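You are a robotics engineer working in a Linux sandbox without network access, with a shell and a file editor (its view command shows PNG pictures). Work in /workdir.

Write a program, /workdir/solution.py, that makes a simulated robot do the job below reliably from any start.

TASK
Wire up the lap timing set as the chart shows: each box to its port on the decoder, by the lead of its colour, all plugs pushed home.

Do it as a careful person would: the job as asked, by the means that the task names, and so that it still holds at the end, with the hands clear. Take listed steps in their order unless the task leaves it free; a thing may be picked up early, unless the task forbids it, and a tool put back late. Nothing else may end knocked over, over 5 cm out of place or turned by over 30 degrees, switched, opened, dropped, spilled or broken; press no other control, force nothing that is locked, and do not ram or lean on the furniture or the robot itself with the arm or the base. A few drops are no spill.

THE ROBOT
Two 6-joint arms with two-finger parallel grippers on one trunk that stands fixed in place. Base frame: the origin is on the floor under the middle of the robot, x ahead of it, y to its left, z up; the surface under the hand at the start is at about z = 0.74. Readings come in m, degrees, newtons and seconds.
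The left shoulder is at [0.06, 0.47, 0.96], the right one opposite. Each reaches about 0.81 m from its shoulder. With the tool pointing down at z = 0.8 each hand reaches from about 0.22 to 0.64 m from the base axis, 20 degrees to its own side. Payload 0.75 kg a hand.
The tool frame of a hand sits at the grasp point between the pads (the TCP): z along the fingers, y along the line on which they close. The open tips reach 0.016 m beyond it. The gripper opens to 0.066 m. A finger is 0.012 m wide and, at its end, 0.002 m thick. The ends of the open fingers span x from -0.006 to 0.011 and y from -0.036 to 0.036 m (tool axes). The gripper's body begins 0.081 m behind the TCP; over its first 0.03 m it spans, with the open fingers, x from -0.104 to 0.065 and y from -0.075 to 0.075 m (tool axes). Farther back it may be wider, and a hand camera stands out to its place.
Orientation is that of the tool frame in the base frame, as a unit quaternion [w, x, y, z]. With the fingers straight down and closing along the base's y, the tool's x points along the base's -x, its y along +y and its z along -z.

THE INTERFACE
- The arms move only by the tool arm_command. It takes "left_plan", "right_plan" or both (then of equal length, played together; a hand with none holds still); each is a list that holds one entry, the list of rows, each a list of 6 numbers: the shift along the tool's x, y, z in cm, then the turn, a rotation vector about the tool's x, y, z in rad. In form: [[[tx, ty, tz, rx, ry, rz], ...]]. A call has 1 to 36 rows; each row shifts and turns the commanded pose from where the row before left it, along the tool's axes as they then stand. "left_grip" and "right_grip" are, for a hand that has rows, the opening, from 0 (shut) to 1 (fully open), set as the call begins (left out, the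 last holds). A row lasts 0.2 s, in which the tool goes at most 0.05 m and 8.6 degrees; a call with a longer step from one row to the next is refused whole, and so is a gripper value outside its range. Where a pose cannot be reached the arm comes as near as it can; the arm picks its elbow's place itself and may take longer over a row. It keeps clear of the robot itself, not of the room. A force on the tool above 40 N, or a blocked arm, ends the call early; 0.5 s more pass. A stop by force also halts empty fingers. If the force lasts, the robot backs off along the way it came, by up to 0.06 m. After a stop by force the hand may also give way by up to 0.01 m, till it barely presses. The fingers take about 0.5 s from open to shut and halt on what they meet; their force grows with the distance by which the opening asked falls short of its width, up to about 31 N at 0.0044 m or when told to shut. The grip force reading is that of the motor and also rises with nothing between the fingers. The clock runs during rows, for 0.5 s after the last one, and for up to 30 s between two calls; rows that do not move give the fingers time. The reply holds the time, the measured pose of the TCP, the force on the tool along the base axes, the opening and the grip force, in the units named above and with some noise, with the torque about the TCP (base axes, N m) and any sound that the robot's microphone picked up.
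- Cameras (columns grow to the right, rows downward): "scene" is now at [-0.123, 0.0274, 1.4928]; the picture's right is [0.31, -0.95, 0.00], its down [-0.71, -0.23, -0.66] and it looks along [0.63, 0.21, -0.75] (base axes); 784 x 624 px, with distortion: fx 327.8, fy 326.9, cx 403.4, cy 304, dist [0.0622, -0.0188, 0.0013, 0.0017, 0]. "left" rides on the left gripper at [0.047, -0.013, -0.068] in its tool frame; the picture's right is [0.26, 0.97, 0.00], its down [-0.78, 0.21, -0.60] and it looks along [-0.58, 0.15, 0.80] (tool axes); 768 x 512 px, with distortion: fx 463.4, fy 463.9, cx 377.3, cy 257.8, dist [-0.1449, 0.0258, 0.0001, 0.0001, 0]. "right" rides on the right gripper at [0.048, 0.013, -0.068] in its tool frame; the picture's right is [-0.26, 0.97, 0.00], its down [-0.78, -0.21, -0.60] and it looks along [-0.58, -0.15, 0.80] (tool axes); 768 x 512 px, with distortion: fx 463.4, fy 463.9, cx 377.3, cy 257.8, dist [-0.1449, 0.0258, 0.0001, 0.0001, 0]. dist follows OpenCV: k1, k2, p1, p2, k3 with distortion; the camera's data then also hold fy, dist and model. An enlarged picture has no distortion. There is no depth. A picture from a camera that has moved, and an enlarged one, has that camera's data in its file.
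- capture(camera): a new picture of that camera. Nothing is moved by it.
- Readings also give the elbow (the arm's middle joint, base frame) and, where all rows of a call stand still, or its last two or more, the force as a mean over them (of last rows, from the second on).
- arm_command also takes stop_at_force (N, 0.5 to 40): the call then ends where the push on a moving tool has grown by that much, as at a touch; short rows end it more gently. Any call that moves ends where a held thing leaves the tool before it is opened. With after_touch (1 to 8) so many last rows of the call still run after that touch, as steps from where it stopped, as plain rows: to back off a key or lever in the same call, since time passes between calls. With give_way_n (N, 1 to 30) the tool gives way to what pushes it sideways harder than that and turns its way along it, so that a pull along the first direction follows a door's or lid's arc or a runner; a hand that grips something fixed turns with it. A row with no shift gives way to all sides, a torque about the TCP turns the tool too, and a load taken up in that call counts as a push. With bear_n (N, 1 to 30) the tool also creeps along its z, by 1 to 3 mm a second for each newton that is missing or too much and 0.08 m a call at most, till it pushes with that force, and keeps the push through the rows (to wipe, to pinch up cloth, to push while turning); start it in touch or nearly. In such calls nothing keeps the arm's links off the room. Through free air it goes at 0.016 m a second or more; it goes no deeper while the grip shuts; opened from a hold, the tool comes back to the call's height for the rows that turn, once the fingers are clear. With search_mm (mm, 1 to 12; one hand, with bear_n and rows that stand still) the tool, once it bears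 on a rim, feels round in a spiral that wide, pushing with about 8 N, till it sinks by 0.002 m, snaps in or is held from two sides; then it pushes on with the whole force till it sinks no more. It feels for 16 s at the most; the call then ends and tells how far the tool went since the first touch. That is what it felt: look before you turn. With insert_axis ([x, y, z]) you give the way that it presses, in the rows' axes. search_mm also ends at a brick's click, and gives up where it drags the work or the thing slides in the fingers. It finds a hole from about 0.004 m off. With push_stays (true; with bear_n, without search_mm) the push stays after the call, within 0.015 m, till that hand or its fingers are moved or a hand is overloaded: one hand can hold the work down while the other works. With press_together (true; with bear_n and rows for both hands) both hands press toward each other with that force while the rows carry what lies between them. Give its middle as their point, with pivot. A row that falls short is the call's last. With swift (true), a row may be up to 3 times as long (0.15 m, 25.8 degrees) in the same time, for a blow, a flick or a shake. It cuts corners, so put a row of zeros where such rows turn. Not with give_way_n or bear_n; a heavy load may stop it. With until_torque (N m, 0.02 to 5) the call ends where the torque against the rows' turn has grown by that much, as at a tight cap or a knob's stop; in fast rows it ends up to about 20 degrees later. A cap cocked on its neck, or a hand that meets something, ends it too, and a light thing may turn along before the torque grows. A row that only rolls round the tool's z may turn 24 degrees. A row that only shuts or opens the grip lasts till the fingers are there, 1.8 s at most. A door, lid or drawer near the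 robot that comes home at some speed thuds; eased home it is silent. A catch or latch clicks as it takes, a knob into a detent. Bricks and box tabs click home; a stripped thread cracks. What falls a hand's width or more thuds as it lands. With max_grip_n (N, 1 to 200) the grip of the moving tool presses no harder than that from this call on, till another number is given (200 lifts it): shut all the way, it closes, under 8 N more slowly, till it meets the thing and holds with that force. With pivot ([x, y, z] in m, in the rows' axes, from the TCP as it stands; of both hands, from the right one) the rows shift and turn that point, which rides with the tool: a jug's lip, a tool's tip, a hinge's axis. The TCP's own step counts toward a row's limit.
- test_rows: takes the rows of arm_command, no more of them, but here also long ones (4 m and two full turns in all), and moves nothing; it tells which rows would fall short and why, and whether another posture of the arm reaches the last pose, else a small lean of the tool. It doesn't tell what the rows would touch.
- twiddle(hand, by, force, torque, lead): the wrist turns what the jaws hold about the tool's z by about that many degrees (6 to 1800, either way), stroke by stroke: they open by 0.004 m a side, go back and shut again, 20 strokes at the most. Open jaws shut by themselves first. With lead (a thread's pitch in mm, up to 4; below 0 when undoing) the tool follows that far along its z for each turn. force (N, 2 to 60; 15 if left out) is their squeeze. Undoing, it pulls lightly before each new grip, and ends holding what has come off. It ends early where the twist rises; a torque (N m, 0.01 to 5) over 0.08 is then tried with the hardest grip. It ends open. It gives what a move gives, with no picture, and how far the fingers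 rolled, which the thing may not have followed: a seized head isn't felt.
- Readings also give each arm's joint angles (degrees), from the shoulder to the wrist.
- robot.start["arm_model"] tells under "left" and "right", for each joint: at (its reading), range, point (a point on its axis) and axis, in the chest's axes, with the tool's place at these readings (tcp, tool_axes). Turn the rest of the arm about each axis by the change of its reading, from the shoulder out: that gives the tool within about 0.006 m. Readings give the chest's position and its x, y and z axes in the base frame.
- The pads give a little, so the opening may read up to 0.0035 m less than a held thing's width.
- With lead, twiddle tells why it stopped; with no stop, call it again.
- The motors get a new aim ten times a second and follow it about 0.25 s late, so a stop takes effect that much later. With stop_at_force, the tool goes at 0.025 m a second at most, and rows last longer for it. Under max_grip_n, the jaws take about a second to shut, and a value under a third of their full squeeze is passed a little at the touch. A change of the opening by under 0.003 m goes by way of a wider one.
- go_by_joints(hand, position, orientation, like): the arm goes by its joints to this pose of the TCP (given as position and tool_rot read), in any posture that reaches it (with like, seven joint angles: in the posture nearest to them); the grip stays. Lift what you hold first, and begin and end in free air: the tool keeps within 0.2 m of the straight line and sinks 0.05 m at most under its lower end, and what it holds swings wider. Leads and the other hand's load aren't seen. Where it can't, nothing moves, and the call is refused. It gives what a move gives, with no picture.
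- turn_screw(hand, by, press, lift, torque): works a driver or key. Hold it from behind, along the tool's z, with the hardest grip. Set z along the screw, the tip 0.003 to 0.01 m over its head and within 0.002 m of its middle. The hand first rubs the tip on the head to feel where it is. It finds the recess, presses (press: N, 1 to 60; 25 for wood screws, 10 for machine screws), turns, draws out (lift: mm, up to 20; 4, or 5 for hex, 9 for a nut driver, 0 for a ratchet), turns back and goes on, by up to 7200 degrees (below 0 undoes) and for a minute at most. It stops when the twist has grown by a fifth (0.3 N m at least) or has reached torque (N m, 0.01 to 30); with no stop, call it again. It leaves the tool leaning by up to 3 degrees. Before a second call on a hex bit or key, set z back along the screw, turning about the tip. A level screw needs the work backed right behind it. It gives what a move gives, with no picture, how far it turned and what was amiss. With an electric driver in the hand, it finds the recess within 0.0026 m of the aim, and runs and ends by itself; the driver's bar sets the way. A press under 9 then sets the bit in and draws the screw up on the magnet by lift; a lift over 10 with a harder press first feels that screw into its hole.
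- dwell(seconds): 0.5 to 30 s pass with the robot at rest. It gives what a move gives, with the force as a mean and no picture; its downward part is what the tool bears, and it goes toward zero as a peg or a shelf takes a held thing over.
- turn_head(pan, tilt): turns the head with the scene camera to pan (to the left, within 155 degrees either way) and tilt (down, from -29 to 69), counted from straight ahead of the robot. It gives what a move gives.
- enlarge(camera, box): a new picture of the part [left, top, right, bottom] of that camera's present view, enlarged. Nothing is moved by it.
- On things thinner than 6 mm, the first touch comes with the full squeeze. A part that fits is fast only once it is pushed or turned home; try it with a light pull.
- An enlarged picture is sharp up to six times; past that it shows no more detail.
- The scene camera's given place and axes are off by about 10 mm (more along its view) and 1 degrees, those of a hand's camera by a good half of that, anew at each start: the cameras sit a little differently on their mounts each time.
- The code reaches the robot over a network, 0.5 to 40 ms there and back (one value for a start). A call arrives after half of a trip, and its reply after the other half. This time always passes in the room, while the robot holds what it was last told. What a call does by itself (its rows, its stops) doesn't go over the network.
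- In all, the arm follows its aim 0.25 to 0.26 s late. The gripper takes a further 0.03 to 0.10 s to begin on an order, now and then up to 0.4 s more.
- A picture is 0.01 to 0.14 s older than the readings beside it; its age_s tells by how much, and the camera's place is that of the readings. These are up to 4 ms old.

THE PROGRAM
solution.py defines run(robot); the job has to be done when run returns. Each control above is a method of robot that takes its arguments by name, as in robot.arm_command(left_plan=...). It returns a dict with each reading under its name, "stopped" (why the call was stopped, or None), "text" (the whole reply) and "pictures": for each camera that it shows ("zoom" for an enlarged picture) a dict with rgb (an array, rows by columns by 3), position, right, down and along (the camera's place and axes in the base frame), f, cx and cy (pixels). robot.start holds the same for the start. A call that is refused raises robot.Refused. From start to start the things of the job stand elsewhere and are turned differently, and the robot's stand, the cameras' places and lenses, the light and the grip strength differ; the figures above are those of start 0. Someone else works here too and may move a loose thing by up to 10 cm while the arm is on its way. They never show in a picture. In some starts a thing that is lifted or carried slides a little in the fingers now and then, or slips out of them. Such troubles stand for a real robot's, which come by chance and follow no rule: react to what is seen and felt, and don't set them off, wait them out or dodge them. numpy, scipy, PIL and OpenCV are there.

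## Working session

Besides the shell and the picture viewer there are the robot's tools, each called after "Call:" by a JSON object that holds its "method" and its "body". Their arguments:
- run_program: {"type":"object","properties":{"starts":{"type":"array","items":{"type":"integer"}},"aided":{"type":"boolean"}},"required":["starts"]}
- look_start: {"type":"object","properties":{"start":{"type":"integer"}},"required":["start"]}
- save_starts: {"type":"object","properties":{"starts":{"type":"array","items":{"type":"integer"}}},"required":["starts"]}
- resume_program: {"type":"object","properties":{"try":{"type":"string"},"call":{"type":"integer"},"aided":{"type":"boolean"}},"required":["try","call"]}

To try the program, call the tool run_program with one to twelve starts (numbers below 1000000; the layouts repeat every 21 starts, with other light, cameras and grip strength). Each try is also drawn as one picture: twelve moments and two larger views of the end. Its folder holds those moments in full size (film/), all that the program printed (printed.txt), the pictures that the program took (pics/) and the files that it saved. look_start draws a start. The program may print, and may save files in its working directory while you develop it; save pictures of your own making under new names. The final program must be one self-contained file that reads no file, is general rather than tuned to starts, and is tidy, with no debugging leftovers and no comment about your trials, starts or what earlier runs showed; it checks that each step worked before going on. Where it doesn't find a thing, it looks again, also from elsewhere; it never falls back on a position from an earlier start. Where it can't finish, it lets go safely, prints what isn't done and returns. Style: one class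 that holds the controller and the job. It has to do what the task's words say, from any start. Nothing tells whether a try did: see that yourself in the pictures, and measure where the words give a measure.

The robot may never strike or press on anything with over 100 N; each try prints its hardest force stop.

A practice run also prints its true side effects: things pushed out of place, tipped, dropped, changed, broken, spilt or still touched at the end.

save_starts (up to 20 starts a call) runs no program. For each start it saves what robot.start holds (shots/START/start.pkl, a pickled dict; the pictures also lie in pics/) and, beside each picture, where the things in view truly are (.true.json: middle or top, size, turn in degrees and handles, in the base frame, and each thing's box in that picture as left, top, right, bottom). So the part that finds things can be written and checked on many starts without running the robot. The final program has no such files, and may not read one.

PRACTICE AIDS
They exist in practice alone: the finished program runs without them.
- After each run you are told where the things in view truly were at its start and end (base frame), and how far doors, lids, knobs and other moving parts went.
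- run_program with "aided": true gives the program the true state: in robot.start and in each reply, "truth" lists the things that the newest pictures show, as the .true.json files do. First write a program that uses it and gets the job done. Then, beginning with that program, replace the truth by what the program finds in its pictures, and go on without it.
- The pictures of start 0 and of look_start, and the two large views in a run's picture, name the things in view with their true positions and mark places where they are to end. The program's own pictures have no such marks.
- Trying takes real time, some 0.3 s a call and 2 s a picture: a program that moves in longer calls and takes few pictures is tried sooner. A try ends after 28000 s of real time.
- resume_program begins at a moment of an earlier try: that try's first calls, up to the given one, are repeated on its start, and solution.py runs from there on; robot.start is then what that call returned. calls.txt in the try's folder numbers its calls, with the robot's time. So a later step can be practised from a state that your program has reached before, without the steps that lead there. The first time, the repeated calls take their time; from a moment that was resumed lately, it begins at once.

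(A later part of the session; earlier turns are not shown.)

```bash
cd /workdir && cat p1.py
```

```text
"""Wires up the lap timing set: each box to its port on the decoder, by the lead of its colour.

The printed labels on the fronts calibrate the cameras and the arms (one Kalman filter for all).
The head camera finds the plugs, a hand camera guides each grasp and each insertion.
Lengths are in metres and angles in radians unless a name or a comment says otherwise; poses are 4 x 4 matrices.
"""
from contextlib import suppress
from itertools import chain as chain_of, permutations, product

import cv2
import numpy as np
from scipy.sparse.csgraph import minimum_spanning_tree, shortest_path
from scipy.spatial.distance import cdist
from scipy.spatial.transform import Rotation

HANDS = ("left", "right")
OUTWARD = {"left": 1, "right": -1}
UP = np.array([0.0, 0.0, 1.0])
TABLE = 0.74

# The rack's frame: origin in the decoder's middle port, x into the fronts, y to the left.
PORT_HEIGHT = 0.045
LEADS = {  # the chart's rows: label, where the two ports are along the rack, and the pin's length, width and height
    "yellow": dict(word="LOOP", decoder=0.10, box=0.3702, pin=(0.030, 0.00635, 0.00635)),
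    "red": dict(word="POWER", decoder=0.05, box=0.2351, pin=(0.010, 0.0055, 0.0055)),
    "blue": dict(word="BOARD", decoder=0.0, box=-0.215, pin=(0.009, 0.012, 0.0045)),
    "green": dict(word="LIGHTS", decoder=-0.05, box=-0.3177, pin=(0.014, 0.0035, 0.0035)),
    "white": dict(word="HORN", decoder=-0.10, box=-0.4022, pin=(0.014, 0.0035, 0.0035)),
}
PORTS = [(colour, side) for colour in LEADS for side in ("decoder", "box")]
BODIES = {colour: (0.016, 0.012) if colour == "blue" else (0.014, 0.014) for colour in LEADS}  # width, height
BODY_LENGTH, BOOT_LENGTH, BOOT_WIDTH = 0.030, 0.010, 0.008
PAINTS = {  # log(red / green) and log(blue / green), less those of the table
    "yellow": (-0.03, -1.3), "red": (0.8, 0.15), "blue": (-0.67, 0.86), "green": (-1.1, -0.3), "white": (-0.22, 0.23),
}

# A fingertip in the tool's frame, with y counted from the pad: its outline as the hand's camera sees it.
FINGER = np.array([(12.6, 9.5, -4.5), (8.0, 1.5, 16.1), (7.8, 0.2, 16.3), (-2.3, 0.2, 16.4), (-5.4, 0.2, -4.5),
                   (-5.4, 9.5, -4.5)]) / 1000
FINGER_ROOT = np.array([(-10, 0, -40), (6, 0, -40), (20, 6, -40), (20, 24, -40), (-10, 24, -40)]) / 1000
GRIPPER = np.array([(x, side * y, z) for side in (-1, 1)  # its corners that stand out farthest
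                    for x, y, z in ((8, 16, 16), (-3, 16, 16), (25, 75, -81), (-25, 75, -81), (65, 35, -62), (-104, 40, -103))]) / 1000
FINGERTIPS = (0, 0, 0.012)
FULL_GAP, PAD_GIVE, TIP_CLEARANCE = 0.066, 0.0013, 0.0015
STAND = (0.195, 0.875)  # the robot's own stand fills the room up to this x and z

TILT = np.radians(40)  # of the fingers from the vertical, so that the hand stays behind the plug it pushes in
HOVER, CLOSE_LOOK = 0.085, 0.035  # two heights over a grasp
CRUISE, CREEP = 0.875, 0.80  # the TCP's z while it travels: freely, and with another cable caught on the plug
PADS = (0.002, 0, 0.010)  # the point of the tool about which a held plug may swing
SLACK = 0.34  # a lead's other plug is dragged along once the two are farther apart than this
GATE = 0.026  # from the tip to the port, where the held plug is measured for the last time
HOME = 0.0009  # a plug that looks farther than this from its seat is pushed again
PATIENCE = 20  # setbacks before a port is left alone; three times as many end the job
PARK = (0.34, 0.47, 1.0)
VIEWPOINTS = (  # for the calibration: the left tool's place in the rack's frame, its yaw and its tilt (degrees)
    (-0.09, 0.20, 0.10, 0, 45), (-0.12, 0.08, 0.13, 0, 62), (-0.12, 0.30, 0.13, 15, 62), (-0.10, 0.24, 0.09, -35, 55),
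    (-0.10, 0.16, 0.09, 20, 50), (-0.06, 0.34, 0.05, 10, 42), (-0.06, 0.10, 0.05, -10, 42), (-0.14, 0.16, 0.12, 0, 40),
    (-0.14, 0.26, 0.12, 0, 40),
)
USUAL_JOINTS = np.radians([40, 30, 110, 100, -25, 100])
UNWOUND_JOINTS = np.radians([40, 30, 90, 0, 90, 40])
USUAL_STYLE = (TILT, 0.0, USUAL_JOINTS)  # of a grasp: the fingers' tilt, the hand's turn against the plug, the arm's posture
STYLES = [(tilt, flip, near) for tilt in (TILT, TILT / 2, 0.0) for flip in (0.0, np.pi) for near in (USUAL_JOINTS, UNWOUND_JOINTS)]
STIFFNESS = np.array([215.0, 280.0, 230.0])  # of the three big joints, N m per radian
USUAL_FRICTION = np.radians([(0, -0.5, -0.3), (0.18, 0.8, 0.35)])  # three big joints: their sag, and their play each way
ON_TABLE = (0.06, 0.1, 0.15, 0.005, 0.005, 0.003)  # how far a plug may be from where it is expected, as a twist
IN_HAND = (0.001, 0.1, 0.012, 0.004, 0.0007, 0.003)
FIT_NOISE = np.array([0, 0.05, 0, 0, 0, 0.002])  # from above, smaller changes of a plug's pitch and height cannot be told

# Labels: the letters' left edges in hundredths of their height, and that height on the decoder and on the box.
WORDS = {
    "LOOP": ((-113, -66, 1, 68), 0.01388, 0.01705),
    "POWER": ((-159, -101, -37, 56, 107), 0.01238, 0.0170),
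    "BOARD": ((-155, -91, -29, 37, 101), 0.01278, 0.0170),
    "LIGHTS": ((-157, -107, -79, -12, 52, 106), 0.01263, 0.01596),
    "HORN": ((-127, -59, 8, 72), 0.01388, 0.0170),
}
LABEL_DROP = {"decoder": 0.02472, "box": 0.02578}
GLYPHS = {
    "A": "22,101 0,1 13,1 18,25 38,25 43,1 54,1 35,99 | 27,78 34,35 20,35",
    "B": "1,99 1,1 29,1 39,3 49,12 52,25 49,44 37,53 45,58 49,65 49,87 42,95 35,99"
         " | 14,48 29,48 36,42 39,25 33,12 14,12 | 14,89 28,89 35,84 37,70 32,61 14,59",
    "D": "1,100 1,1 37,1 47,11 51,24 51,85 44,93 36,98 | 14,89 32,87 37,77 37,21 34,14 27,10 14,10",
    "E": "1,99 1,1 38,1 38,10 14,10 14,47 34,47 34,57 14,57 14,89 38,89 38,99",
    "G": "14,100 5,90 1,76 1,31 3,13 9,4 18,-1 32,-1 43,9 46,0 53,0 53,49 28,49 28,40 41,38 41,20 33,11 26,9"
         " 17,14 14,31 17,84 22,89 33,89 39,82 39,68 52,68 52,88 45,96 37,100",
    "H": "1,99 1,1 14,1 14,46 39,46 39,1 53,1 53,99 40,99 40,57 14,57 14,99",
    "I": "1,99 1,1 13,1 13,99",
    "L": "1,99 1,1 38,1 38,10 14,10 14,99",
    "N": "1,99 1,1 11,1 11,67 40,1 49,1 49,99 38,99 38,36 10,99",
    "O": "28,101 9,96 3,88 0,74 0,27 3,12 11,3 26,-1 38,-1 48,7 54,19 54,30 52,86 43,98"
         " | 27,90 38,86 41,76 41,19 37,13 30,10 18,13 14,26 14,81 19,88",
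    "P": "32,99 0,99 0,0 13,0 13,46 38,49 46,56 49,64 47,88 40,96 | 14,90 29,90 35,84 35,66 30,57 14,57",
    "R": "1,100 1,1 14,1 14,46 24,46 38,1 50,1 37,49 48,63 48,87 42,94 33,98 | 14,90 29,90 35,83 35,68 28,58 14,58",
    "S": "22,100 11,97 4,91 1,82 1,71 6,58 35,31 37,17 33,11 24,9 17,15 12,30 1,28 3,12 10,3 20,-1 30,-1 40,2"
         " 47,9 50,19 50,30 41,45 15,69 13,81 17,87 27,89 34,83 37,71 48,74 48,78 40,95",
    "T": "1,100 1,89 17,89 17,1 30,1 30,89 47,89 47,100",
    "W": "1,100 16,1 27,1 41,72 55,1 65,1 81,100 70,100 59,30 46,99 36,99 22,30 12,100",
}

# The filter's state: the rack (x, y, z, yaw), the head camera's error, and for each arm its joint offsets,
# its camera's error, a shift of its foot, and what is left over at the pose of its latest picture.
RACK, HEAD = slice(0, 4), slice(4, 10)
OFFSETS = {"left": slice(10, 16), "right": slice(31, 37)}
MOUNT = {"left": slice(16, 22), "right": slice(37, 43)}
FOOT = {"left": slice(22, 25), "right": slice(43, 46)}
LOCAL = {"left": slice(25, 31), "right": slice(46, 52)}
LOCAL_SPREAD = np.array([0.002] * 3 + [0.0004] * 3)
ARM_SPREAD = np.r_[[0.015] * 3, [0.035] * 3, [0.01] * 3, [0.005] * 3, [0.002] * 3, LOCAL_SPREAD]
SPREAD = np.r_[0.04, 0.08, 0.003, 0.06, [0.015] * 3, [0.01] * 3, ARM_SPREAD, ARM_SPREAD]


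def pose_of(axes=np.eye(3), at=(0, 0, 0)):
    pose = np.eye(4)
    pose[:3, :3], pose[:3, 3] = axes, at
    return pose


def turn(vector):
    return cv2.Rodrigues(np.array(vector, float))[0]


def twist(values):
    """The pose that turns by the first three values and shifts by the last three."""
    return pose_of(turn(values[:3]), values[3:])


def untwist(pose):
    return np.r_[Rotation.from_matrix(pose[:3, :3]).as_rotvec(), pose[:3, 3]]


def inverse(pose):
    return pose_of(pose[:3, :3].T, -pose[:3, :3].T @ pose[:3, 3])


def carry(pose, points):
    return np.asarray(points) @ pose[:3, :3].T + pose[:3, 3]


def shifted(pose, x=0.0, y=0.0, z=0.0):
    """The pose moved along the axes of the frame that it is given in."""
    return pose_of(at=(x, y, z)) @ pose


def distance(pose, other):
    return np.linalg.norm(pose[:3, 3] - other[:3, 3])


def yaw_of(pose):
    return np.arctan2(pose[1, 0], pose[0, 0])


def pitch_of(pose):
    return np.arcsin(pose[2, 0])


def slopes(function, values, step=1e-5):
    """A function's flattened value and its Jacobian."""
    value = function(values).ravel()
    return value, np.transpose([(function(values + step * unit).ravel() - value) / step for unit in np.eye(len(values))])


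def project(view, points):
    """Pixels of points that are given in the camera's frame; far outside the picture for those it cannot see."""
    depth = np.maximum(points[..., 2], 1e-3)
    x, y = points[..., 0] / depth, points[..., 1] / depth
    k1, k2, p1, p2 = view.get("dist", np.zeros(5))[:4]
    square = x * x + y * y
    gain = 1 + k1 * square + k2 * square * square
    column = view["f"] * (x * gain + 2 * p1 * x * y + p2 * (square + 2 * x * x)) + view["cx"]
    row = view.get("fy", view["f"]) * (y * gain + 2 * p2 * x * y + p1 * (square + 2 * y * y)) + view["cy"]
    return np.where((square < 2.2)[..., None], np.stack([column, row], -1), -1e4)


def within(view, pixels, border=1):
    height, width = view["rgb"].shape[:2]
    return ((pixels > border) & (pixels < (width - 1 - border, height - 1 - border))).all(-1)


def sample(image, pixels):
    return cv2.remap(image, pixels.astype(np.float32), None, cv2.INTER_LINEAR, borderMode=cv2.BORDER_REPLICATE)


def outline(width, height, bevel=0.0002):
    """Points around a section: a circle where width and height agree, else a rectangle with rounded corners."""
    radius = width / 2 if width == height else bevel
    angles = (np.arange(24) + 0.5) * np.pi / 12
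    around = np.c_[np.cos(angles), np.sin(angles)]
    return around * radius + np.sign(around) * (width / 2 - radius, height / 2 - radius)


def front_mark(layers, margin, x=0.0):
    """A pattern on the fronts, from layers of (polygons in the rack's y and z, shade)."""
    def lift(points):
        return np.c_[np.full(len(points), x), points]
    corners = np.vstack([polygon for polygons, _ in layers for polygon in polygons])
    low, high = corners.min(0) - margin, corners.max(0) + margin
    cell = lift([low, (high[0], low[1]), high, (low[0], high[1])])
    return dict(layers=[([lift(polygon) for polygon in polygons], shade) for polygons, shade in layers],
                cell=cell, centre=cell.mean(0))


def front_marks():
    """The ten labels as whole words, and the finer marks: their letters and the ports."""
    words, details = [], []
    for colour, lead in LEADS.items():
        starts, *heights = WORDS[lead["word"]]
        for side, height in zip(("decoder", "box"), heights):
            ink = -1 if side == "box" and colour in ("yellow", "white") else 1
            letters = []
            for letter, start in zip(lead["word"], starts):
                parts = [np.array([corner.split(",") for corner in part.split()], float) for part in GLYPHS[letter].split("|")]
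                letters.append([(part + (start, -50)) * (-height / 100, height / 100) + (lead[side], -LABEL_DROP[side])
                                for part in parts])
            words.append(front_mark([(sum(letters, []), ink)], 0.15 * height))
            details += [front_mark([(parts, ink)], (0.1 * height, 0.2 * height))
                        for letter, parts in zip(lead["word"], letters) if letter != "I"]
            _, width, height = lead["pin"]
            rim, hole = (outline(width + grown, height + grown) + (lead[side], 0) for grown in (0.0023, 0.0007))
            details.append(front_mark([([rim], 0.4 + 0.4 * ink), ([hole], -1)], 0.0015, x=-0.0004))
    return words, details


def finger_marks(gap):
    marks = []
    for side in (-1, 1):
        def place(points):
            return (points + (0, gap / 2, 0)) * (1, side, 1)
        cell = place(np.array([(-4, -4, 16), (13, -4, 16), (13, 7, 16), (-4, 7, 16)]) / 1000)
        marks.append(dict(layers=[([place(FINGER)], -1)], cell=cell, centre=place(FINGER[2]),
                          solid=place(np.vstack([FINGER, FINGER_ROOT]))))
    return marks


def match(view, mark, to_camera, reach):
    """Where a mark's centre shows within reach (pixels, each way) of its expected place, and how well it fits."""
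    cell = project(view, carry(to_camera, mark["cell"]))
    if (cell < -5e3).any() or not 30 < cv2.contourArea(cell.astype(np.float32)) < 6e4:
        return None, 0
    corner = np.floor(cell.min(0)).astype(int)
    size = np.ceil(cell.max(0)).astype(int) - corner + 1
    low = np.maximum(corner - reach, 0)
    high = np.minimum(corner + size + reach, view["grey"].shape[::-1])
    if (high - low < size + 2).any():
        return None, 0
    canvas = np.zeros(size[::-1] * 4, np.float32)
    for polygons, shade in mark["layers"]:
        drawn = [(project(view, carry(to_camera, polygon)) - corner) * 64 + 24 for polygon in polygons]
        cv2.fillPoly(canvas, [np.round(polygon).astype(np.int32) for polygon in drawn], shade, shift=4)
    pattern = cv2.GaussianBlur(cv2.resize(canvas, tuple(size), interpolation=cv2.INTER_AREA), (0, 0), 1.0)
    mask = cv2.fillConvexPoly(np.zeros_like(pattern), np.round(cell - corner).astype(np.int32), 1)
    scores = cv2.matchTemplate(view["grey"][low[1]:high[1], low[0]:high[0]], pattern, cv2.TM_CCOEFF_NORMED, mask=mask)
    scores[~(np.abs(scores) <= 1)] = 0
    row, column = np.unravel_index(scores.argmax(), scores.shape)
    if not (0 < row < len(scores) - 1 and 0 < column < scores.shape[1] - 1):
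        return None, 0
    peak = np.array([column + summit(*scores[row, column - 1:column + 2]), row + summit(*scores[row - 1:row + 2, column])])
    return project(view, carry(to_camera, mark["centre"])) + low + peak - corner, scores[row, column]


def summit(before, top, after):
    """Where a parabola through three samples peaks, counted from the middle one."""
    return 0.5 * (before - after) / np.minimum(before - 2 * top + after, -1e-9)


def fuse(predict, seen, noise, mean, cov, start=None, rounds=3):
    """Iterated Kalman update that discounts outliers. Rows of seen belong together; also returns their misfits."""
    estimate = mean if start is None else start
    weights = np.ones(len(seen))
    for _ in range(rounds):
        value, jacobian = slopes(predict, estimate)
        innovation = seen.ravel() - value + jacobian @ (estimate - mean)
        for _ in range(5):
            variance = np.repeat(noise ** 2 / weights, seen[0].size)
            gain = np.linalg.solve(jacobian @ cov @ jacobian.T + np.diag(variance), jacobian @ cov).T
            step = gain @ innovation
            misfit = np.linalg.norm((innovation - jacobian @ step).reshape(len(seen), -1), axis=1) / noise
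            weights = 1 / (1 + (misfit / 2.5) ** 2)
< truncated lines 280-301 >
...ick)
    strangeness = np.abs(tint).max(-1)
    table = strangeness <= max(0.12, np.percentile(strangeness, 0.5))
    table &= light > np.percentile(light[table], 85) - 0.6
    share, total = (cv2.blur(cv2.blur(np.float32(image), (61, 61)), (61, 61)) for image in (table, table * light))
    light = light - (total + 0.01 * np.median(light[table])) / (share + 0.01)
    maps = {"black": ramp(-light, 0.6, 1.0)}
    for colour, (red, blue) in PAINTS.items():
        square = red * red + blue * blue
        along = (tint[..., 0] * red + tint[..., 1] * blue) / square
        across = np.abs(tint[..., 0] * blue - tint[..., 1] * red) / square
        if colour == "white":
            maps["pale"] = ramp(light, -0.55, -0.3) * ramp(along, 0.25, 0.55) * ramp(-np.hypot(along - 0.9, across), -1.0, -0.7)
            maps[colour] = maps["pale"] * ramp(light, 0.0, 0.25)
        else:
            least = {"yellow": -0.7, "red": -1.6}.get(colour, -1.0)
            maps[colour] = ramp(along, 0.25, 0.5) * ramp(0.55 * along - across, 0, 0.08) * ramp(light, least, least + 0.3)
    return {name: image.astype(np.float32) for name, image in maps.items()}


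def patch(length, width, step=0.002):
    """A grid of points in a plug's x and y."""
    x, y = np.meshgrid(np.arange(length[0], length[1] + 1e-6, step), np.arange(width[0], width[1] + 1e-6, step))
    return np.c_[x.ravel(), y.ravel()]


def plug_parts(colour):
    """Body, pin and boot as convex clouds in the plug's frame: origin in the body's middle, x toward the tip."""
    def rod(start, end, width, height, bevel, rear, front):
        rings = ((start, rear), (start + rear, 0), (end - 2 * front, 0), (end, front))
        return np.vstack([np.insert(outline(width - 2 * less, height - 2 * less, bevel), 0, x, axis=1) for x, less in rings])
    end = BODY_LENGTH / 2
    length, *section = LEADS[colour]["pin"]
    bevel = 0.0012 if colour == "blue" else 0.0002
    return (rod(-end, end, *BODIES[colour], bevel, 0.6 * bevel, 0.4 * bevel),
            rod(end, end + length, *section, 0.0002, 0, 0.0003 if colour == "blue" else 0.001),
            rod(-end - BOOT_LENGTH, -end, BOOT_WIDTH, BOOT_WIDTH, 0, 0.0012, 0))


CLOUDS = {colour: np.vstack(plug_parts(colour)) for colour in LEADS}


def hull_of(view, to_camera, cloud):
    return cv2.convexHull(project(view, carry(to_camera, cloud)).astype(np.float32))


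def contour(view, to_camera, cloud, hiding):
    """Points along a convex cloud's silhouette that no hull in hiding covers, with their pixels and outward normals."""
    pixels = project(view, carry(to_camera, cloud))
    order = cv2.convexHull(pixels.astype(np.float32), returnPoints=False).ravel()
    order = np.r_[order, order[0]]
    run = np.r_[0, np.cumsum(np.linalg.norm(np.diff(pixels[order], axis=0), axis=1))]
    stations = np.arange(0, run[-1], 4.0)
    points = np.transpose([np.interp(stations, run, cloud[order, axis]) for axis in range(3)])
    pixels = project(view, carry(to_camera, points))
    ahead, behind = np.roll(pixels, -1, 0) - pixels, pixels - np.roll(pixels, 1, 0)
    normals = (ahead + behind)[:, ::-1] * (1, -1)
    normals /= np.linalg.norm(normals, axis=1)[:, None] + 1e-9
    normals *= np.sign(np.sum(normals * (pixels - pixels.mean(0)), axis=1))[:, None]
    keep = within(view, pixels, 4) & (np.sum(ahead * behind, axis=1) > 0.8 * np.linalg.norm(ahead, axis=1) * np.linalg.norm(behind, axis=1))
    for hull in hiding:
        keep &= np.array([cv2.pointPolygonTest(hull, tuple(pixel), True) < -3 for pixel in pixels])
    return points[keep], pixels[keep], normals[keep]


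def edge_offsets(pixels, normals, reach, rgb=None, paint=None):
    """How far along each normal the strongest edge lies, and whether it is a clear one.

    An edge is a step in the colour picture, or the end of the paint, or both if both are given."""
    steps = np.arange(-reach - 3, reach + 4)
    places = pixels[:, None] + steps[:, None] * normals[:, None]
    strength = 1
    if rgb is not None:
        profiles = sample(rgb, places).astype(np.float32)
        strength = np.linalg.norm(profiles[:, 1:-3] - profiles[:, 3:-1], axis=-1) / 80
    if paint is not None:
        profiles = sample(paint, places)
        fall = profiles[:, :-4] - profiles[:, 4:]
        strength = strength * (fall if rgb is None else ramp(fall, 0, 0.3))
    best = (strength[:, 1:-1] * (1 - 0.3 * np.abs(steps[3:-3]) / reach)).argmax(1) + 1
    before, top, after = (strength[np.arange(len(best)), best + shift] for shift in (-1, 0, 1))
    return steps[best + 2] + summit(before, top, after), (top > 0.2) & (top >= before) & (top >= after)


def fit_plug(view, to_camera, colour, spread, reach):
    """Fits a plug's outline to a picture. Returns the twist from its expected pose, and how well (0 to 1) the outline
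    then lies on edges. Spread tells how far each part of that twist may go."""
    (body, *others), shift = plug_parts(colour), np.zeros(6)
    paint = view["paint"]["pale" if colour == "white" else colour]
    for stage, span in enumerate((reach, reach, 10, 6, 5, 3, 2)):
        pose, rgb = to_camera @ twist(shift), view["rgb"] if stage >= 4 else None
        traces = [contour(view, pose, body, view["fingers"])]
        if len(traces[0][0]) < 8:
            return shift, 0.0
        edges = [edge_offsets(*traces[0][1:], span, rgb, paint)]
        for part in others if stage >= 4 else ():
            trace = contour(view, pose, part, view["fingers"] + [hull_of(view, pose, body)])
            if len(trace[0]):
                traces.append(trace)
                edges.append(edge_offsets(*trace[1:], span, rgb))
        points, pixels, normals = (np.concatenate(column) for column in zip(*traces))
        offsets, clear = (np.concatenate(column) for column in zip(*edges))
        if clear.sum() < 8:
            return shift, 0.0

        def predict(values):
            return np.sum((project(view, carry(to_camera @ twist(values), points)) - pixels) * normals, axis=1)[clear]
        noise = np.full(clear.sum(), 0.6 if stage >= 4 else 1 + span / 4)
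        freedom = np.multiply(spread, 1 if stage >= 3 else (0.2, 0.2, 1, 1, 1, 0.3))
        shift, _, misfit = fuse(predict, offsets[clear, None], noise, np.zeros(6), np.diag(freedom ** 2), shift, rounds=1)
    return shift, np.sum(1 / (1 + (misfit / 1.5) ** 2)) / len(clear)


def distinct(plugs):
    """The plugs, best first, without those that are a better one seen again."""
    kept = []
    for plug in sorted(plugs, key=lambda plug: -plug["score"]):
        if all(plug["colour"] != other["colour"] or distance(plug["pose"], other["pose"]) > 0.014 for other in kept):
            kept.append(plug)
    return kept


def arm_chain(model, chest):
    """An arm's six turning joints in the base frame."""
    turning = [index for index, axis in enumerate(model["axis"]) if np.any(axis)]
    axes = np.array(model["axis"])[turning]
    tool = Rotation.from_matrix(np.transpose(model["tool_axes"])).as_matrix()
    return dict(turning=turning, zero=np.radians(model["at"])[turning], limits=np.radians(model["range"])[turning],
                points=np.array(model["point"])[turning] + chest, axes=axes / np.linalg.norm(axes, axis=1)[:, None],
                tool=pose_of(tool, np.add(model["tcp"], chest)))


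def forward(chain, joints, with_jacobian=False):
    pose, axes, points = np.eye(4), [], []
    for axis, point, angle in zip(chain["axes"], chain["points"], joints - chain["zero"]):
        axes.append(pose[:3, :3] @ axis)
        points.append(carry(pose, point))
        rotation = turn(axis * angle)
        pose = pose @ pose_of(rotation, point - rotation @ point)
    pose = pose @ chain["tool"]
    if with_jacobian:
        return pose, np.c_[axes, np.cross(axes, pose[:3, 3] - np.array(points))].T
    return pose


def solve(chain, pose, joints):
    """Joint angles for a tool pose, by Newton's method from the given ones; None where it is out of reach."""
    for _ in range(30):
        now, jacobian = forward(chain, joints, True)
        error = np.r_[cv2.Rodrigues(pose[:3, :3] @ now[:3, :3].T)[0].ravel(), pose[:3, 3] - now[:3, 3]]
        if np.abs(error).max() < 5e-5:
            return joints
        step = np.linalg.solve(jacobian.T @ jacobian + 1e-5 * np.eye(6), jacobian.T @ error)
        joints = joints + step * min(1, 0.3 / np.abs(step[:3]).max(), 0.8 / np.abs(step).max())
    return joints if np.abs(error).max() < 2e-3 else None


def place_tcp(chain, position, joints):
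    """The joint angles with the first three changed so that the TCP is at a position."""
    for _ in range(4):
        now, jacobian = forward(chain, joints, True)
        lever = jacobian[3:, :3]
        step = np.linalg.solve(lever.T @ lever + 1e-5 * np.eye(3), lever.T @ (position - now[:3, 3]))
        joints = joints + np.r_[step.clip(-0.3, 0.3), 0, 0, 0]
    return joints


def waypoints(chain, start, goal, stride):
    """Joint angles along a way on which the TCP goes straight and the wrist's joints turn evenly.

    A straight wrist would leave two joints undecided, so it is passed in one plain bend."""
    begin, end = (forward(chain, joints)[:3, 3] for joints in (start, goal))
    count = int(max(np.linalg.norm(end - begin) / stride, np.abs(goal - start).max() / 0.16)) + 1
    way = [start]
    for share in np.arange(1, count + 1) / count:
        joints = start + share * (goal - start)
        side = np.copysign(1, joints[4])
        for bend in ((-0.035, 0.096) if side * way[-1][4] < 0 else ()) + (max(abs(joints[4]), 0.045),):
            way.append(place_tcp(chain, begin + share * (end - begin), np.r_[joints[:4], side * bend, joints[5]]))
    return way[1:]


def margin(chain, joints):
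    """How far the nearest joint is from its limit, or the elbow or the wrist from being straight."""
    return min((joints - chain["limits"][:, 0]).min(), (chain["limits"][:, 1] - joints).min(), (joints[2] - 0.3) / 2,
               1.5 * abs(joints[4]) - 0.03)


def posture(chain, pose, near):
    """The joint angles for a tool pose whose wrist is wound most like near. They may pass a limit a little."""
    joints = solve(chain, pose, near)
    if joints is None:
        return None
    wrists = np.array([joints[3:], joints[3:] * (1, -1, 1) + (np.pi, 0, np.pi)])
    wrists = (wrists + np.pi) % (2 * np.pi) - np.pi
    wrists = np.vstack([wrists + 2 * np.pi * np.array([a, 0, b]) for a in (-1, 0, 1) for b in (-1, 0, 1)])
    beyond = np.abs(wrists - wrists.clip(*chain["limits"][3:].T)).sum(1)
    change = wrists - near[3:]
    cost = 60 * beyond + np.abs(change).sum(1) + 3 * np.abs(change[:, 0] + change[:, 2])
    return np.r_[joints[:3], wrists[cost.argmin()]]


def tool_axes(yaw, tilt):
    """The fingers point down, tilted ahead, and the hand's camera rides above them."""
    return turn(yaw * UP) @ turn((0, -tilt, 0)) @ np.diag([1.0, -1.0, -1.0])


def grasp_of(colour, tilt=TILT, along=0.0, skew=0.0):
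    """The tool's pose in a lying plug's frame, with the pads this far ahead of the body's middle and turned by skew."""
    axes = tool_axes(0, tilt)
    tips = FINGER[2:4] @ axes.T
    place = (0.0055 * np.sin(tilt) - tips[:, 0].mean(), 0, TIP_CLEARANCE - tips[:, 2].min() - BODIES[colour][1] / 2)
    return pose_of(turn(skew * UP), (along, 0, 0)) @ pose_of(axes, place)


def between_pads(held):
    """A plug's pose in the tool's frame, centred and squared as the shut fingers leave it."""
    axis = held[:3, 0] * (1, 0, 1)
    axis, side = axis / np.linalg.norm(axis), np.array([0, np.sign(held[1, 1]), 0])
    return pose_of(np.c_[axis, side, np.cross(axis, side)], held[:3, 3] * (1, 0, 1))


def swung(held, angle):
    """A plug's pose in the tool's frame after it has swung between the pads."""
    return pose_of(turn((0, angle, 0)), PADS) @ shifted(held, *np.negative(PADS))


def tilt_of(held):
    """How far the fingers are tilted when the plug that they hold is level."""
    return np.arctan(held[2, 0] / held[0, 0])


def tip_of(colour):
    return BODY_LENGTH / 2 + LEADS[colour]["pin"][0]


def drape(colour):
    """The course of a lead's cable once both ends are home, as a polygon in the rack's x and y (mm)."""
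    right, left = sorted(LEADS[colour][side] for side in ("decoder", "box"))
    angles = np.linspace(0, np.pi, 41)
    x = -0.04 - (0.19 - 0.31 * (left - right)) * np.sin(angles).clip(0) ** 0.74
    y = (left + right) / 2 + (left - right) / 2 * np.sign(np.cos(angles)) * np.abs(np.cos(angles)) ** 0.74
    return 1000 * np.vstack([(0.2, left), np.c_[x, y], (0.2, right)]).astype(np.float32)


def paint_at(view, to_camera, points, colours):
    """How surely any of the colours shows at each of the points."""
    pixels = project(view, carry(to_camera, points))
    return np.max([sample(view["paint"][colour], pixels[None])[0] for colour in colours], axis=0) * within(view, pixels)


def overlaid(view, to_camera, colour):
    """The places along a plug at which another lead's cable lies over it. The steel pin would pass for white."""
    places, others = [], set(LEADS) - {colour}
    for length, half, height, colours, share in (((-0.013, 0.013), 0.004, BODIES[colour][1] / 2, others, 0.3),
                                                 ((0.018, tip_of(colour) - 0.001), 0.0025, 0.002, others - {"white"}, 0.7)):
        for x in np.arange(*length, 0.001):
            points = np.array([(x, y, height) for y in np.linspace(-half, half, 9)])
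            foreign = (paint_at(view, to_camera, points, colours) > 0.9) & (paint_at(view, to_camera, points, [colour]) < 0.3)
            if foreign.mean() > share:
                places.append(x)
    return np.array(places)


def shoulder(view, to_camera, colour):
    """How clearly a plug's coloured body and its dark boot show where they should meet."""
    body, boot = (np.insert(patch(length, (-0.002, 0.002), 0.0005), 2, BOOT_WIDTH / 2, axis=1)
                  for length in ((-0.0148, -0.006), (-0.024, -0.0152)))
    light, dark = (sample(view["grey"], project(view, carry(to_camera, points))[None]).mean() for points in (body, boot))
    return paint_at(view, to_camera, body * (1, 2, 1), [colour]).mean() * np.clip(1.5 * (light - dark), 0, None) ** 0.5


def flanks(view, to_camera, length, width=(0.010, 0.014)):
    """How much cable shows beside a stretch of a plug, to its left and to its right (m of a cable's run along it)."""
    strip = np.insert(patch(length, width, 0.001), 2, 0.007, axis=1)
    return np.array([paint_at(view, to_camera, strip * (1, side, 1), LEADS).mean() for side in (1, -1)]) * np.ptp(length)


def run_along(points, start):
    """How far each of a cable's points is, along the cable, from the one nearest to start; infinite beyond a wide gap."""
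    steps = cdist(points, points)
    links = (steps < 0.016) | (minimum_spanning_tree(steps * (steps < 0.05)).toarray() > 0)
    return shortest_path(steps * links, directed=False, indices=cdist([start], points).argmin())


class Setback(Exception):
    """A step has not worked."""
```

```bash
cd /workdir && cat p3.py
```

```text
class Wirer:
    def __init__(self, robot):
        self.robot = robot
        self.reading = robot.start
        self.chain = {hand: arm_chain(robot.start["arm_model"][hand], robot.start["chest position"]) for hand in HANDS}
        self.mount, self.tint = {}, {}  # of each camera: its given pose on the tool, and the table's colour in its pictures
        self.state = np.r_[0.55, -0.02, TABLE + PORT_HEIGHT, np.zeros(len(SPREAD) - 3)]
        self.cov = np.diag(SPREAD ** 2)
        self.words, self.details = front_marks()
        self.command = {hand: self.tcp(hand) for hand in HANDS}
        self.aim = {hand: self.joints(hand) for hand in HANDS}
        self.friction = {hand: USUAL_FRICTION.copy() for hand in HANDS}
        self.open_ports = list(PORTS)
        self.setbacks = dict.fromkeys(PORTS, 0)
        self.misses = dict.fromkeys(PORTS, 0)  # how often in a row no hand has got hold of the port's plug
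        self.head, self.overview = None, []  # the head camera's whole view, and its latest enlarged ones
        self.held = None  # the pose in the tool's frame of the plug that the working hand holds
        self.caught = False  # whether another cable lies on that plug
        self.sounds = []
        self.order, self.pairs = [], []  # the leads as they are to follow each other, and which loose plug goes to which port

    # ---- calibration ----

    @staticmethod
    def given_pose(picture):
        axes = np.transpose([picture["right"], picture["down"], picture["along"]])
        return pose_of(Rotation.from_matrix(axes).as_matrix(), picture["position"])

    def tcp(self, hand):
        """The tool's pose as the motors read it."""
        axes = Rotation.from_quat(self.reading[hand + "_tool_rot"], scalar_first=True).as_matrix()
        return pose_of(axes, self.reading[hand + "_position"])

    def joints(self, hand):
        """The joint readings, sharpened by the TCP's position, which is given more finely."""
        rounded = np.radians(self.reading[hand + "_joint angles"])[self.chain[hand]["turning"]]
        return place_tcp(self.chain[hand], self.reading[hand + "_position"], rounded)

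    def make_view(self, camera, picture):
        grey = np.log(cv2.cvtColor(np.ascontiguousarray(picture["rgb"]), cv2.COLOR_RGB2GRAY).astype(np.float32) + 15)
        view = dict(picture, camera=camera, pose=self.given_pose(picture), grey=cv2.GaussianBlur(grey - grey.mean(), (0, 0), 0.7))
        if camera not in self.tint:
            self.tint[camera] = table_tint(view)
        view["paint"], view["fingers"] = paint_maps(picture["rgb"], self.tint[camera]), []
        if camera in HANDS:
            self.forget_local(camera)
            view["gap"], view["joints"] = self.reading[camera + "_finger_gap"], self.joints(camera)
            on_tool = inverse(forward(self.chain[camera], view["joints"])) @ view["pose"]
            view["rest"] = on_tool @ inverse(self.mount.setdefault(camera, on_tool))
            to_camera = inverse(self.camera_in_tool(camera, self.state))
            view["fingers"] = [hull_of(view, to_camera, mark["solid"]) for mark in finger_marks(view["gap"])]
        return view

    def forget_local(self, hand):
        local = LOCAL[hand]
        self.state[local] = self.cov[local, :] = self.cov[:, local] = 0
        self.cov[local, local] = np.diag(LOCAL_SPREAD ** 2)

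    def rack(self, state=None):
        x, y, z, yaw = (self.state if state is None else state)[RACK]
        return pose_of(turn(yaw * UP), (x, y, z))

    def tool_pose(self, hand, joints, rest, state):
        """Where the tool truly is at these joint readings; rest is what their rounding hides."""
        pose = forward(self.chain[hand], joints + state[OFFSETS[hand]]) @ rest @ twist(state[LOCAL[hand]])
        return pose_of(at=state[FOOT[hand]]) @ pose

    def tool(self, hand):
        return self.tool_pose(hand, self.joints(hand), np.eye(4), self.state)

    def camera_in_tool(self, hand, state):
        return self.mount[hand] @ twist(state[MOUNT[hand]])

    def camera_pose(self, view, state=None):
        state, camera = self.state if state is None else state, view["camera"]
        if camera not in HANDS:
            return view["pose"] @ twist(state[HEAD])
        return self.tool_pose(camera, view["joints"], view["rest"], state) @ self.camera_in_tool(camera, state)

    def sight(self, view, marks, to_camera, state, cov, least):
        """The marks that show where the given belief allows them, each as (score, centre, pixel)."""
        centres = np.array([mark["centre"] for mark in marks])
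        _, jacobian = slopes(lambda values: project(view, carry(to_camera(values), centres)), state)
        spread = np.sqrt(np.einsum("ij,jk,ik->i", jacobian, cov, jacobian)).reshape(-1, 2)
        pose, found = to_camera(state), []
        for mark, reach in zip(marks, np.minimum(3 * spread + 4, 400).astype(int)):
            pixel, score = match(view, mark, pose, reach)
            if score > least:
                found.append((score, mark["centre"], pixel))
        return found

    def weigh(self, view, found, to_camera, slack, start=None):
        """The belief after these sightings, which may be off by slack (m), and how many of them agree with it."""
        centres, pixels = (np.array([entry[index] for entry in found]) for index in (1, 2))
        noise = np.hypot(0.25, slack * view["f"] / carry(to_camera(self.state), centres)[:, 2])
        state, cov, misfit = fuse(lambda values: project(view, carry(to_camera(values), centres)),
                                  pixels, noise, self.state, self.cov, start, rounds=2)
        return state, cov, int((misfit < 3).sum())

    def register(self, view):
        """Refines the calibration by the labels and ports in a view; returns how many marks bore it out."""
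        def to_camera(state):
            return inverse(self.camera_pose(view, state)) @ self.rack(state)
        words = sorted(self.sight(view, self.words, to_camera, self.state, self.cov, 0.45), key=lambda entry: -entry[0])
        best = (self.state, self.cov, 0)
        for seed in [[word] for word in words[:4]] or [[]]:
            state, cov, agreeing = self.weigh(view, seed, to_camera, 0.001) if seed else best
            for marks, least, slack in ((self.words, 0.5, 0.001), (self.details, 0.6, 0.0003), (self.details, 0.7, 0.0001)):
                found = self.sight(view, marks, to_camera, state, cov, least)
                state, cov, agreeing = self.weigh(view, found, to_camera, slack, state) if found else (state, cov, 0)
            if agreeing > best[2]:
                best = (state, cov, agreeing)
            if agreeing >= 8:
                break
        if best[2] < (3 if np.trace(self.cov[RACK, RACK]) < 1e-3 else 8):
            return 0
        self.state, self.cov = best[:2]
        return best[2]

    def register_fingers(self, hand, views):
        """Ties a hand's camera to its fingertips; tells whether it has made them out.

        They stand still in all the views, so each pixel at its brightest shows them against a light ground."""
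        view = dict(views[-1], grey=np.max([view["grey"] for view in views], axis=0))
        marks = finger_marks(np.median([view["gap"] for view in views]))

        def to_camera(state):
            return inverse(self.camera_in_tool(hand, state))
        state, cov = self.state, self.cov
        for least in (0.75, 0.85):
            found = self.sight(view, marks, to_camera, state, cov + np.diag(SPREAD ** 2) * 0.01, least)
            if len(found) < 2:
                return False
            state, cov, _ = self.weigh(view, found, to_camera, 0.0003, state)
        self.state, self.cov = state, cov
        return True

    # ---- finding plugs ----

    def table(self):
        return self.state[RACK][2] - PORT_HEIGHT

    def lying(self, colour, x, y, yaw, pitch=0.0, roll=0.0):
        """The pose of a plug that touches the table there."""
        axes = Rotation.from_euler("ZYX", (yaw, -pitch, roll)).as_matrix()
        return pose_of(axes, (x, y, self.table() - (CLOUDS[colour] @ axes[2]).min()))

    def find_plugs(self, view, colours, near, reach):
        """The plugs that lie within reach (m, in x and y) of a place, best first."""
        step = 0.001
        low = np.subtract(near[:2], reach) - 0.04
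        x, y = np.meshgrid(*(np.arange(start, start + 2 * span + 0.08, step) for start, span in zip(low, reach)))
        grid = np.stack([x, y, np.full_like(x, self.table() + 0.007)], -1)
        pixels = project(view, carry(inverse(self.camera_pose(view)), grid))
        usable = within(view, pixels) & (carry(inverse(self.rack()), grid)[..., 0] < -0.006)
        maps = {name: sample(image, pixels) * usable.astype(np.float32) for name, image in view["paint"].items()}
        zones = ((None, patch((-0.014, 0.014), (-0.005, 0.005)), 1.0),
                 (None, np.vstack([patch((-0.012, 0.012), side) for side in ((-0.014, -0.012), (0.012, 0.014))]), -0.5),
                 (None, patch((0.021, 0.025), (-0.006, 0.006)), -0.3),
                 (None, patch((-0.024, -0.02), (-0.006, 0.006)), -0.3),
                 ("black", patch((-0.024, -0.018), (-0.002, 0.002)), 0.3),
                 (None, patch((-0.036, -0.03), (-0.004, 0.004)), 0.4))
        yaws, slides = (values.ravel() for values in np.meshgrid(np.radians(np.arange(-180, 180, 4)), np.arange(-8, 9, 2) * step))
        ahead = np.c_[np.cos(yaws), np.sin(yaws)]
        bases = np.stack([ahead, ahead[:, ::-1] * (-1, 1)], 1)
        plugs = []
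        for colour in colours:
            thick = cv2.GaussianBlur(maps[colour], (0, 0), 5.5)
            for row, column in np.argwhere((thick > 0.45) & (thick == cv2.dilate(thick, np.ones((15, 15), np.uint8))))[:40]:
                centres = np.array([x[row, column], y[row, column]]) + ahead * slides[:, None]
                scores = sum(weight * sample(maps[name or colour], (centres[:, None] + points @ bases - low) / step).mean(1)
                             for name, points, weight in zones)
                best = scores.argmax()
                if scores[best] > 0.65 and (np.abs(centres[best] - near[:2]) < reach).all():
                    plugs.append(dict(colour=colour, score=scores[best], pose=self.lying(colour, *centres[best], yaws[best])))
        return distinct(plug for plug in plugs if not self.is_seated(view, plug))

    def is_seated(self, view, plug):
        """Whether what seems to lie on the table is a plug in its port, on the same line of sight."""
        eye = self.camera_pose(view)[:3, 3]
        ray = (plug["pose"][:3, 3] - eye) / np.linalg.norm(plug["pose"][:3, 3] - eye)
        return any(np.linalg.norm(np.cross(self.seat(port)[:3, 3] - eye, ray)) < 0.012
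                   for port in PORTS if port[0] == plug["colour"] and port not in self.open_ports)

    def cable_points(self, views, colours):
        """Points in front of the rack at which the views agree that a cable of these colours runs."""
        axes = np.arange(-0.28, -0.024, 0.003), np.arange(-0.6, 0.6, 0.003), np.arange(0.002, 0.11, 0.003) - PORT_HEIGHT
        grid = carry(self.rack(), np.stack(np.meshgrid(*axes), -1).reshape(len(axes[1]), -1, 3))
        votes, voters = np.zeros((2, *grid.shape[:2]))
        for view in views:
            pixels = project(view, carry(inverse(self.camera_pose(view)), grid))
            paint = np.max([view["paint"][colour] for colour in colours], axis=0)
            broad = cv2.dilate(cv2.erode(paint, np.ones((19, 19))), np.ones((25, 25)))
            weight = within(view, pixels) * sample((1 - broad) * (1 - 0.7 * view["paint"]["black"]), pixels)
            votes, voters = votes + weight * sample(cv2.dilate(paint, np.ones((3, 3))), pixels), voters + weight
        points = grid[(votes > 2.2) & (votes > 0.75 * voters)]
        cells, members = np.unique(np.round(points / 0.008), axis=0, return_inverse=True)
        points = np.array([points[members == cell].mean(0) for cell in range(len(cells))]).reshape(-1, 3)
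        return points[((cdist(points, points) < 0.016).sum(1) > 3) & (cdist(points, self.seated()) > 0.008).all(1)]

    def seated(self):
        """Points along the plugs that are home."""
        line = [(x, 0, 0) for x in np.arange(-0.022, 0.015, 0.004)]
        return np.array([carry(self.seat(port), line) for port in PORTS if port not in self.open_ports]).reshape(-1, 3)
```

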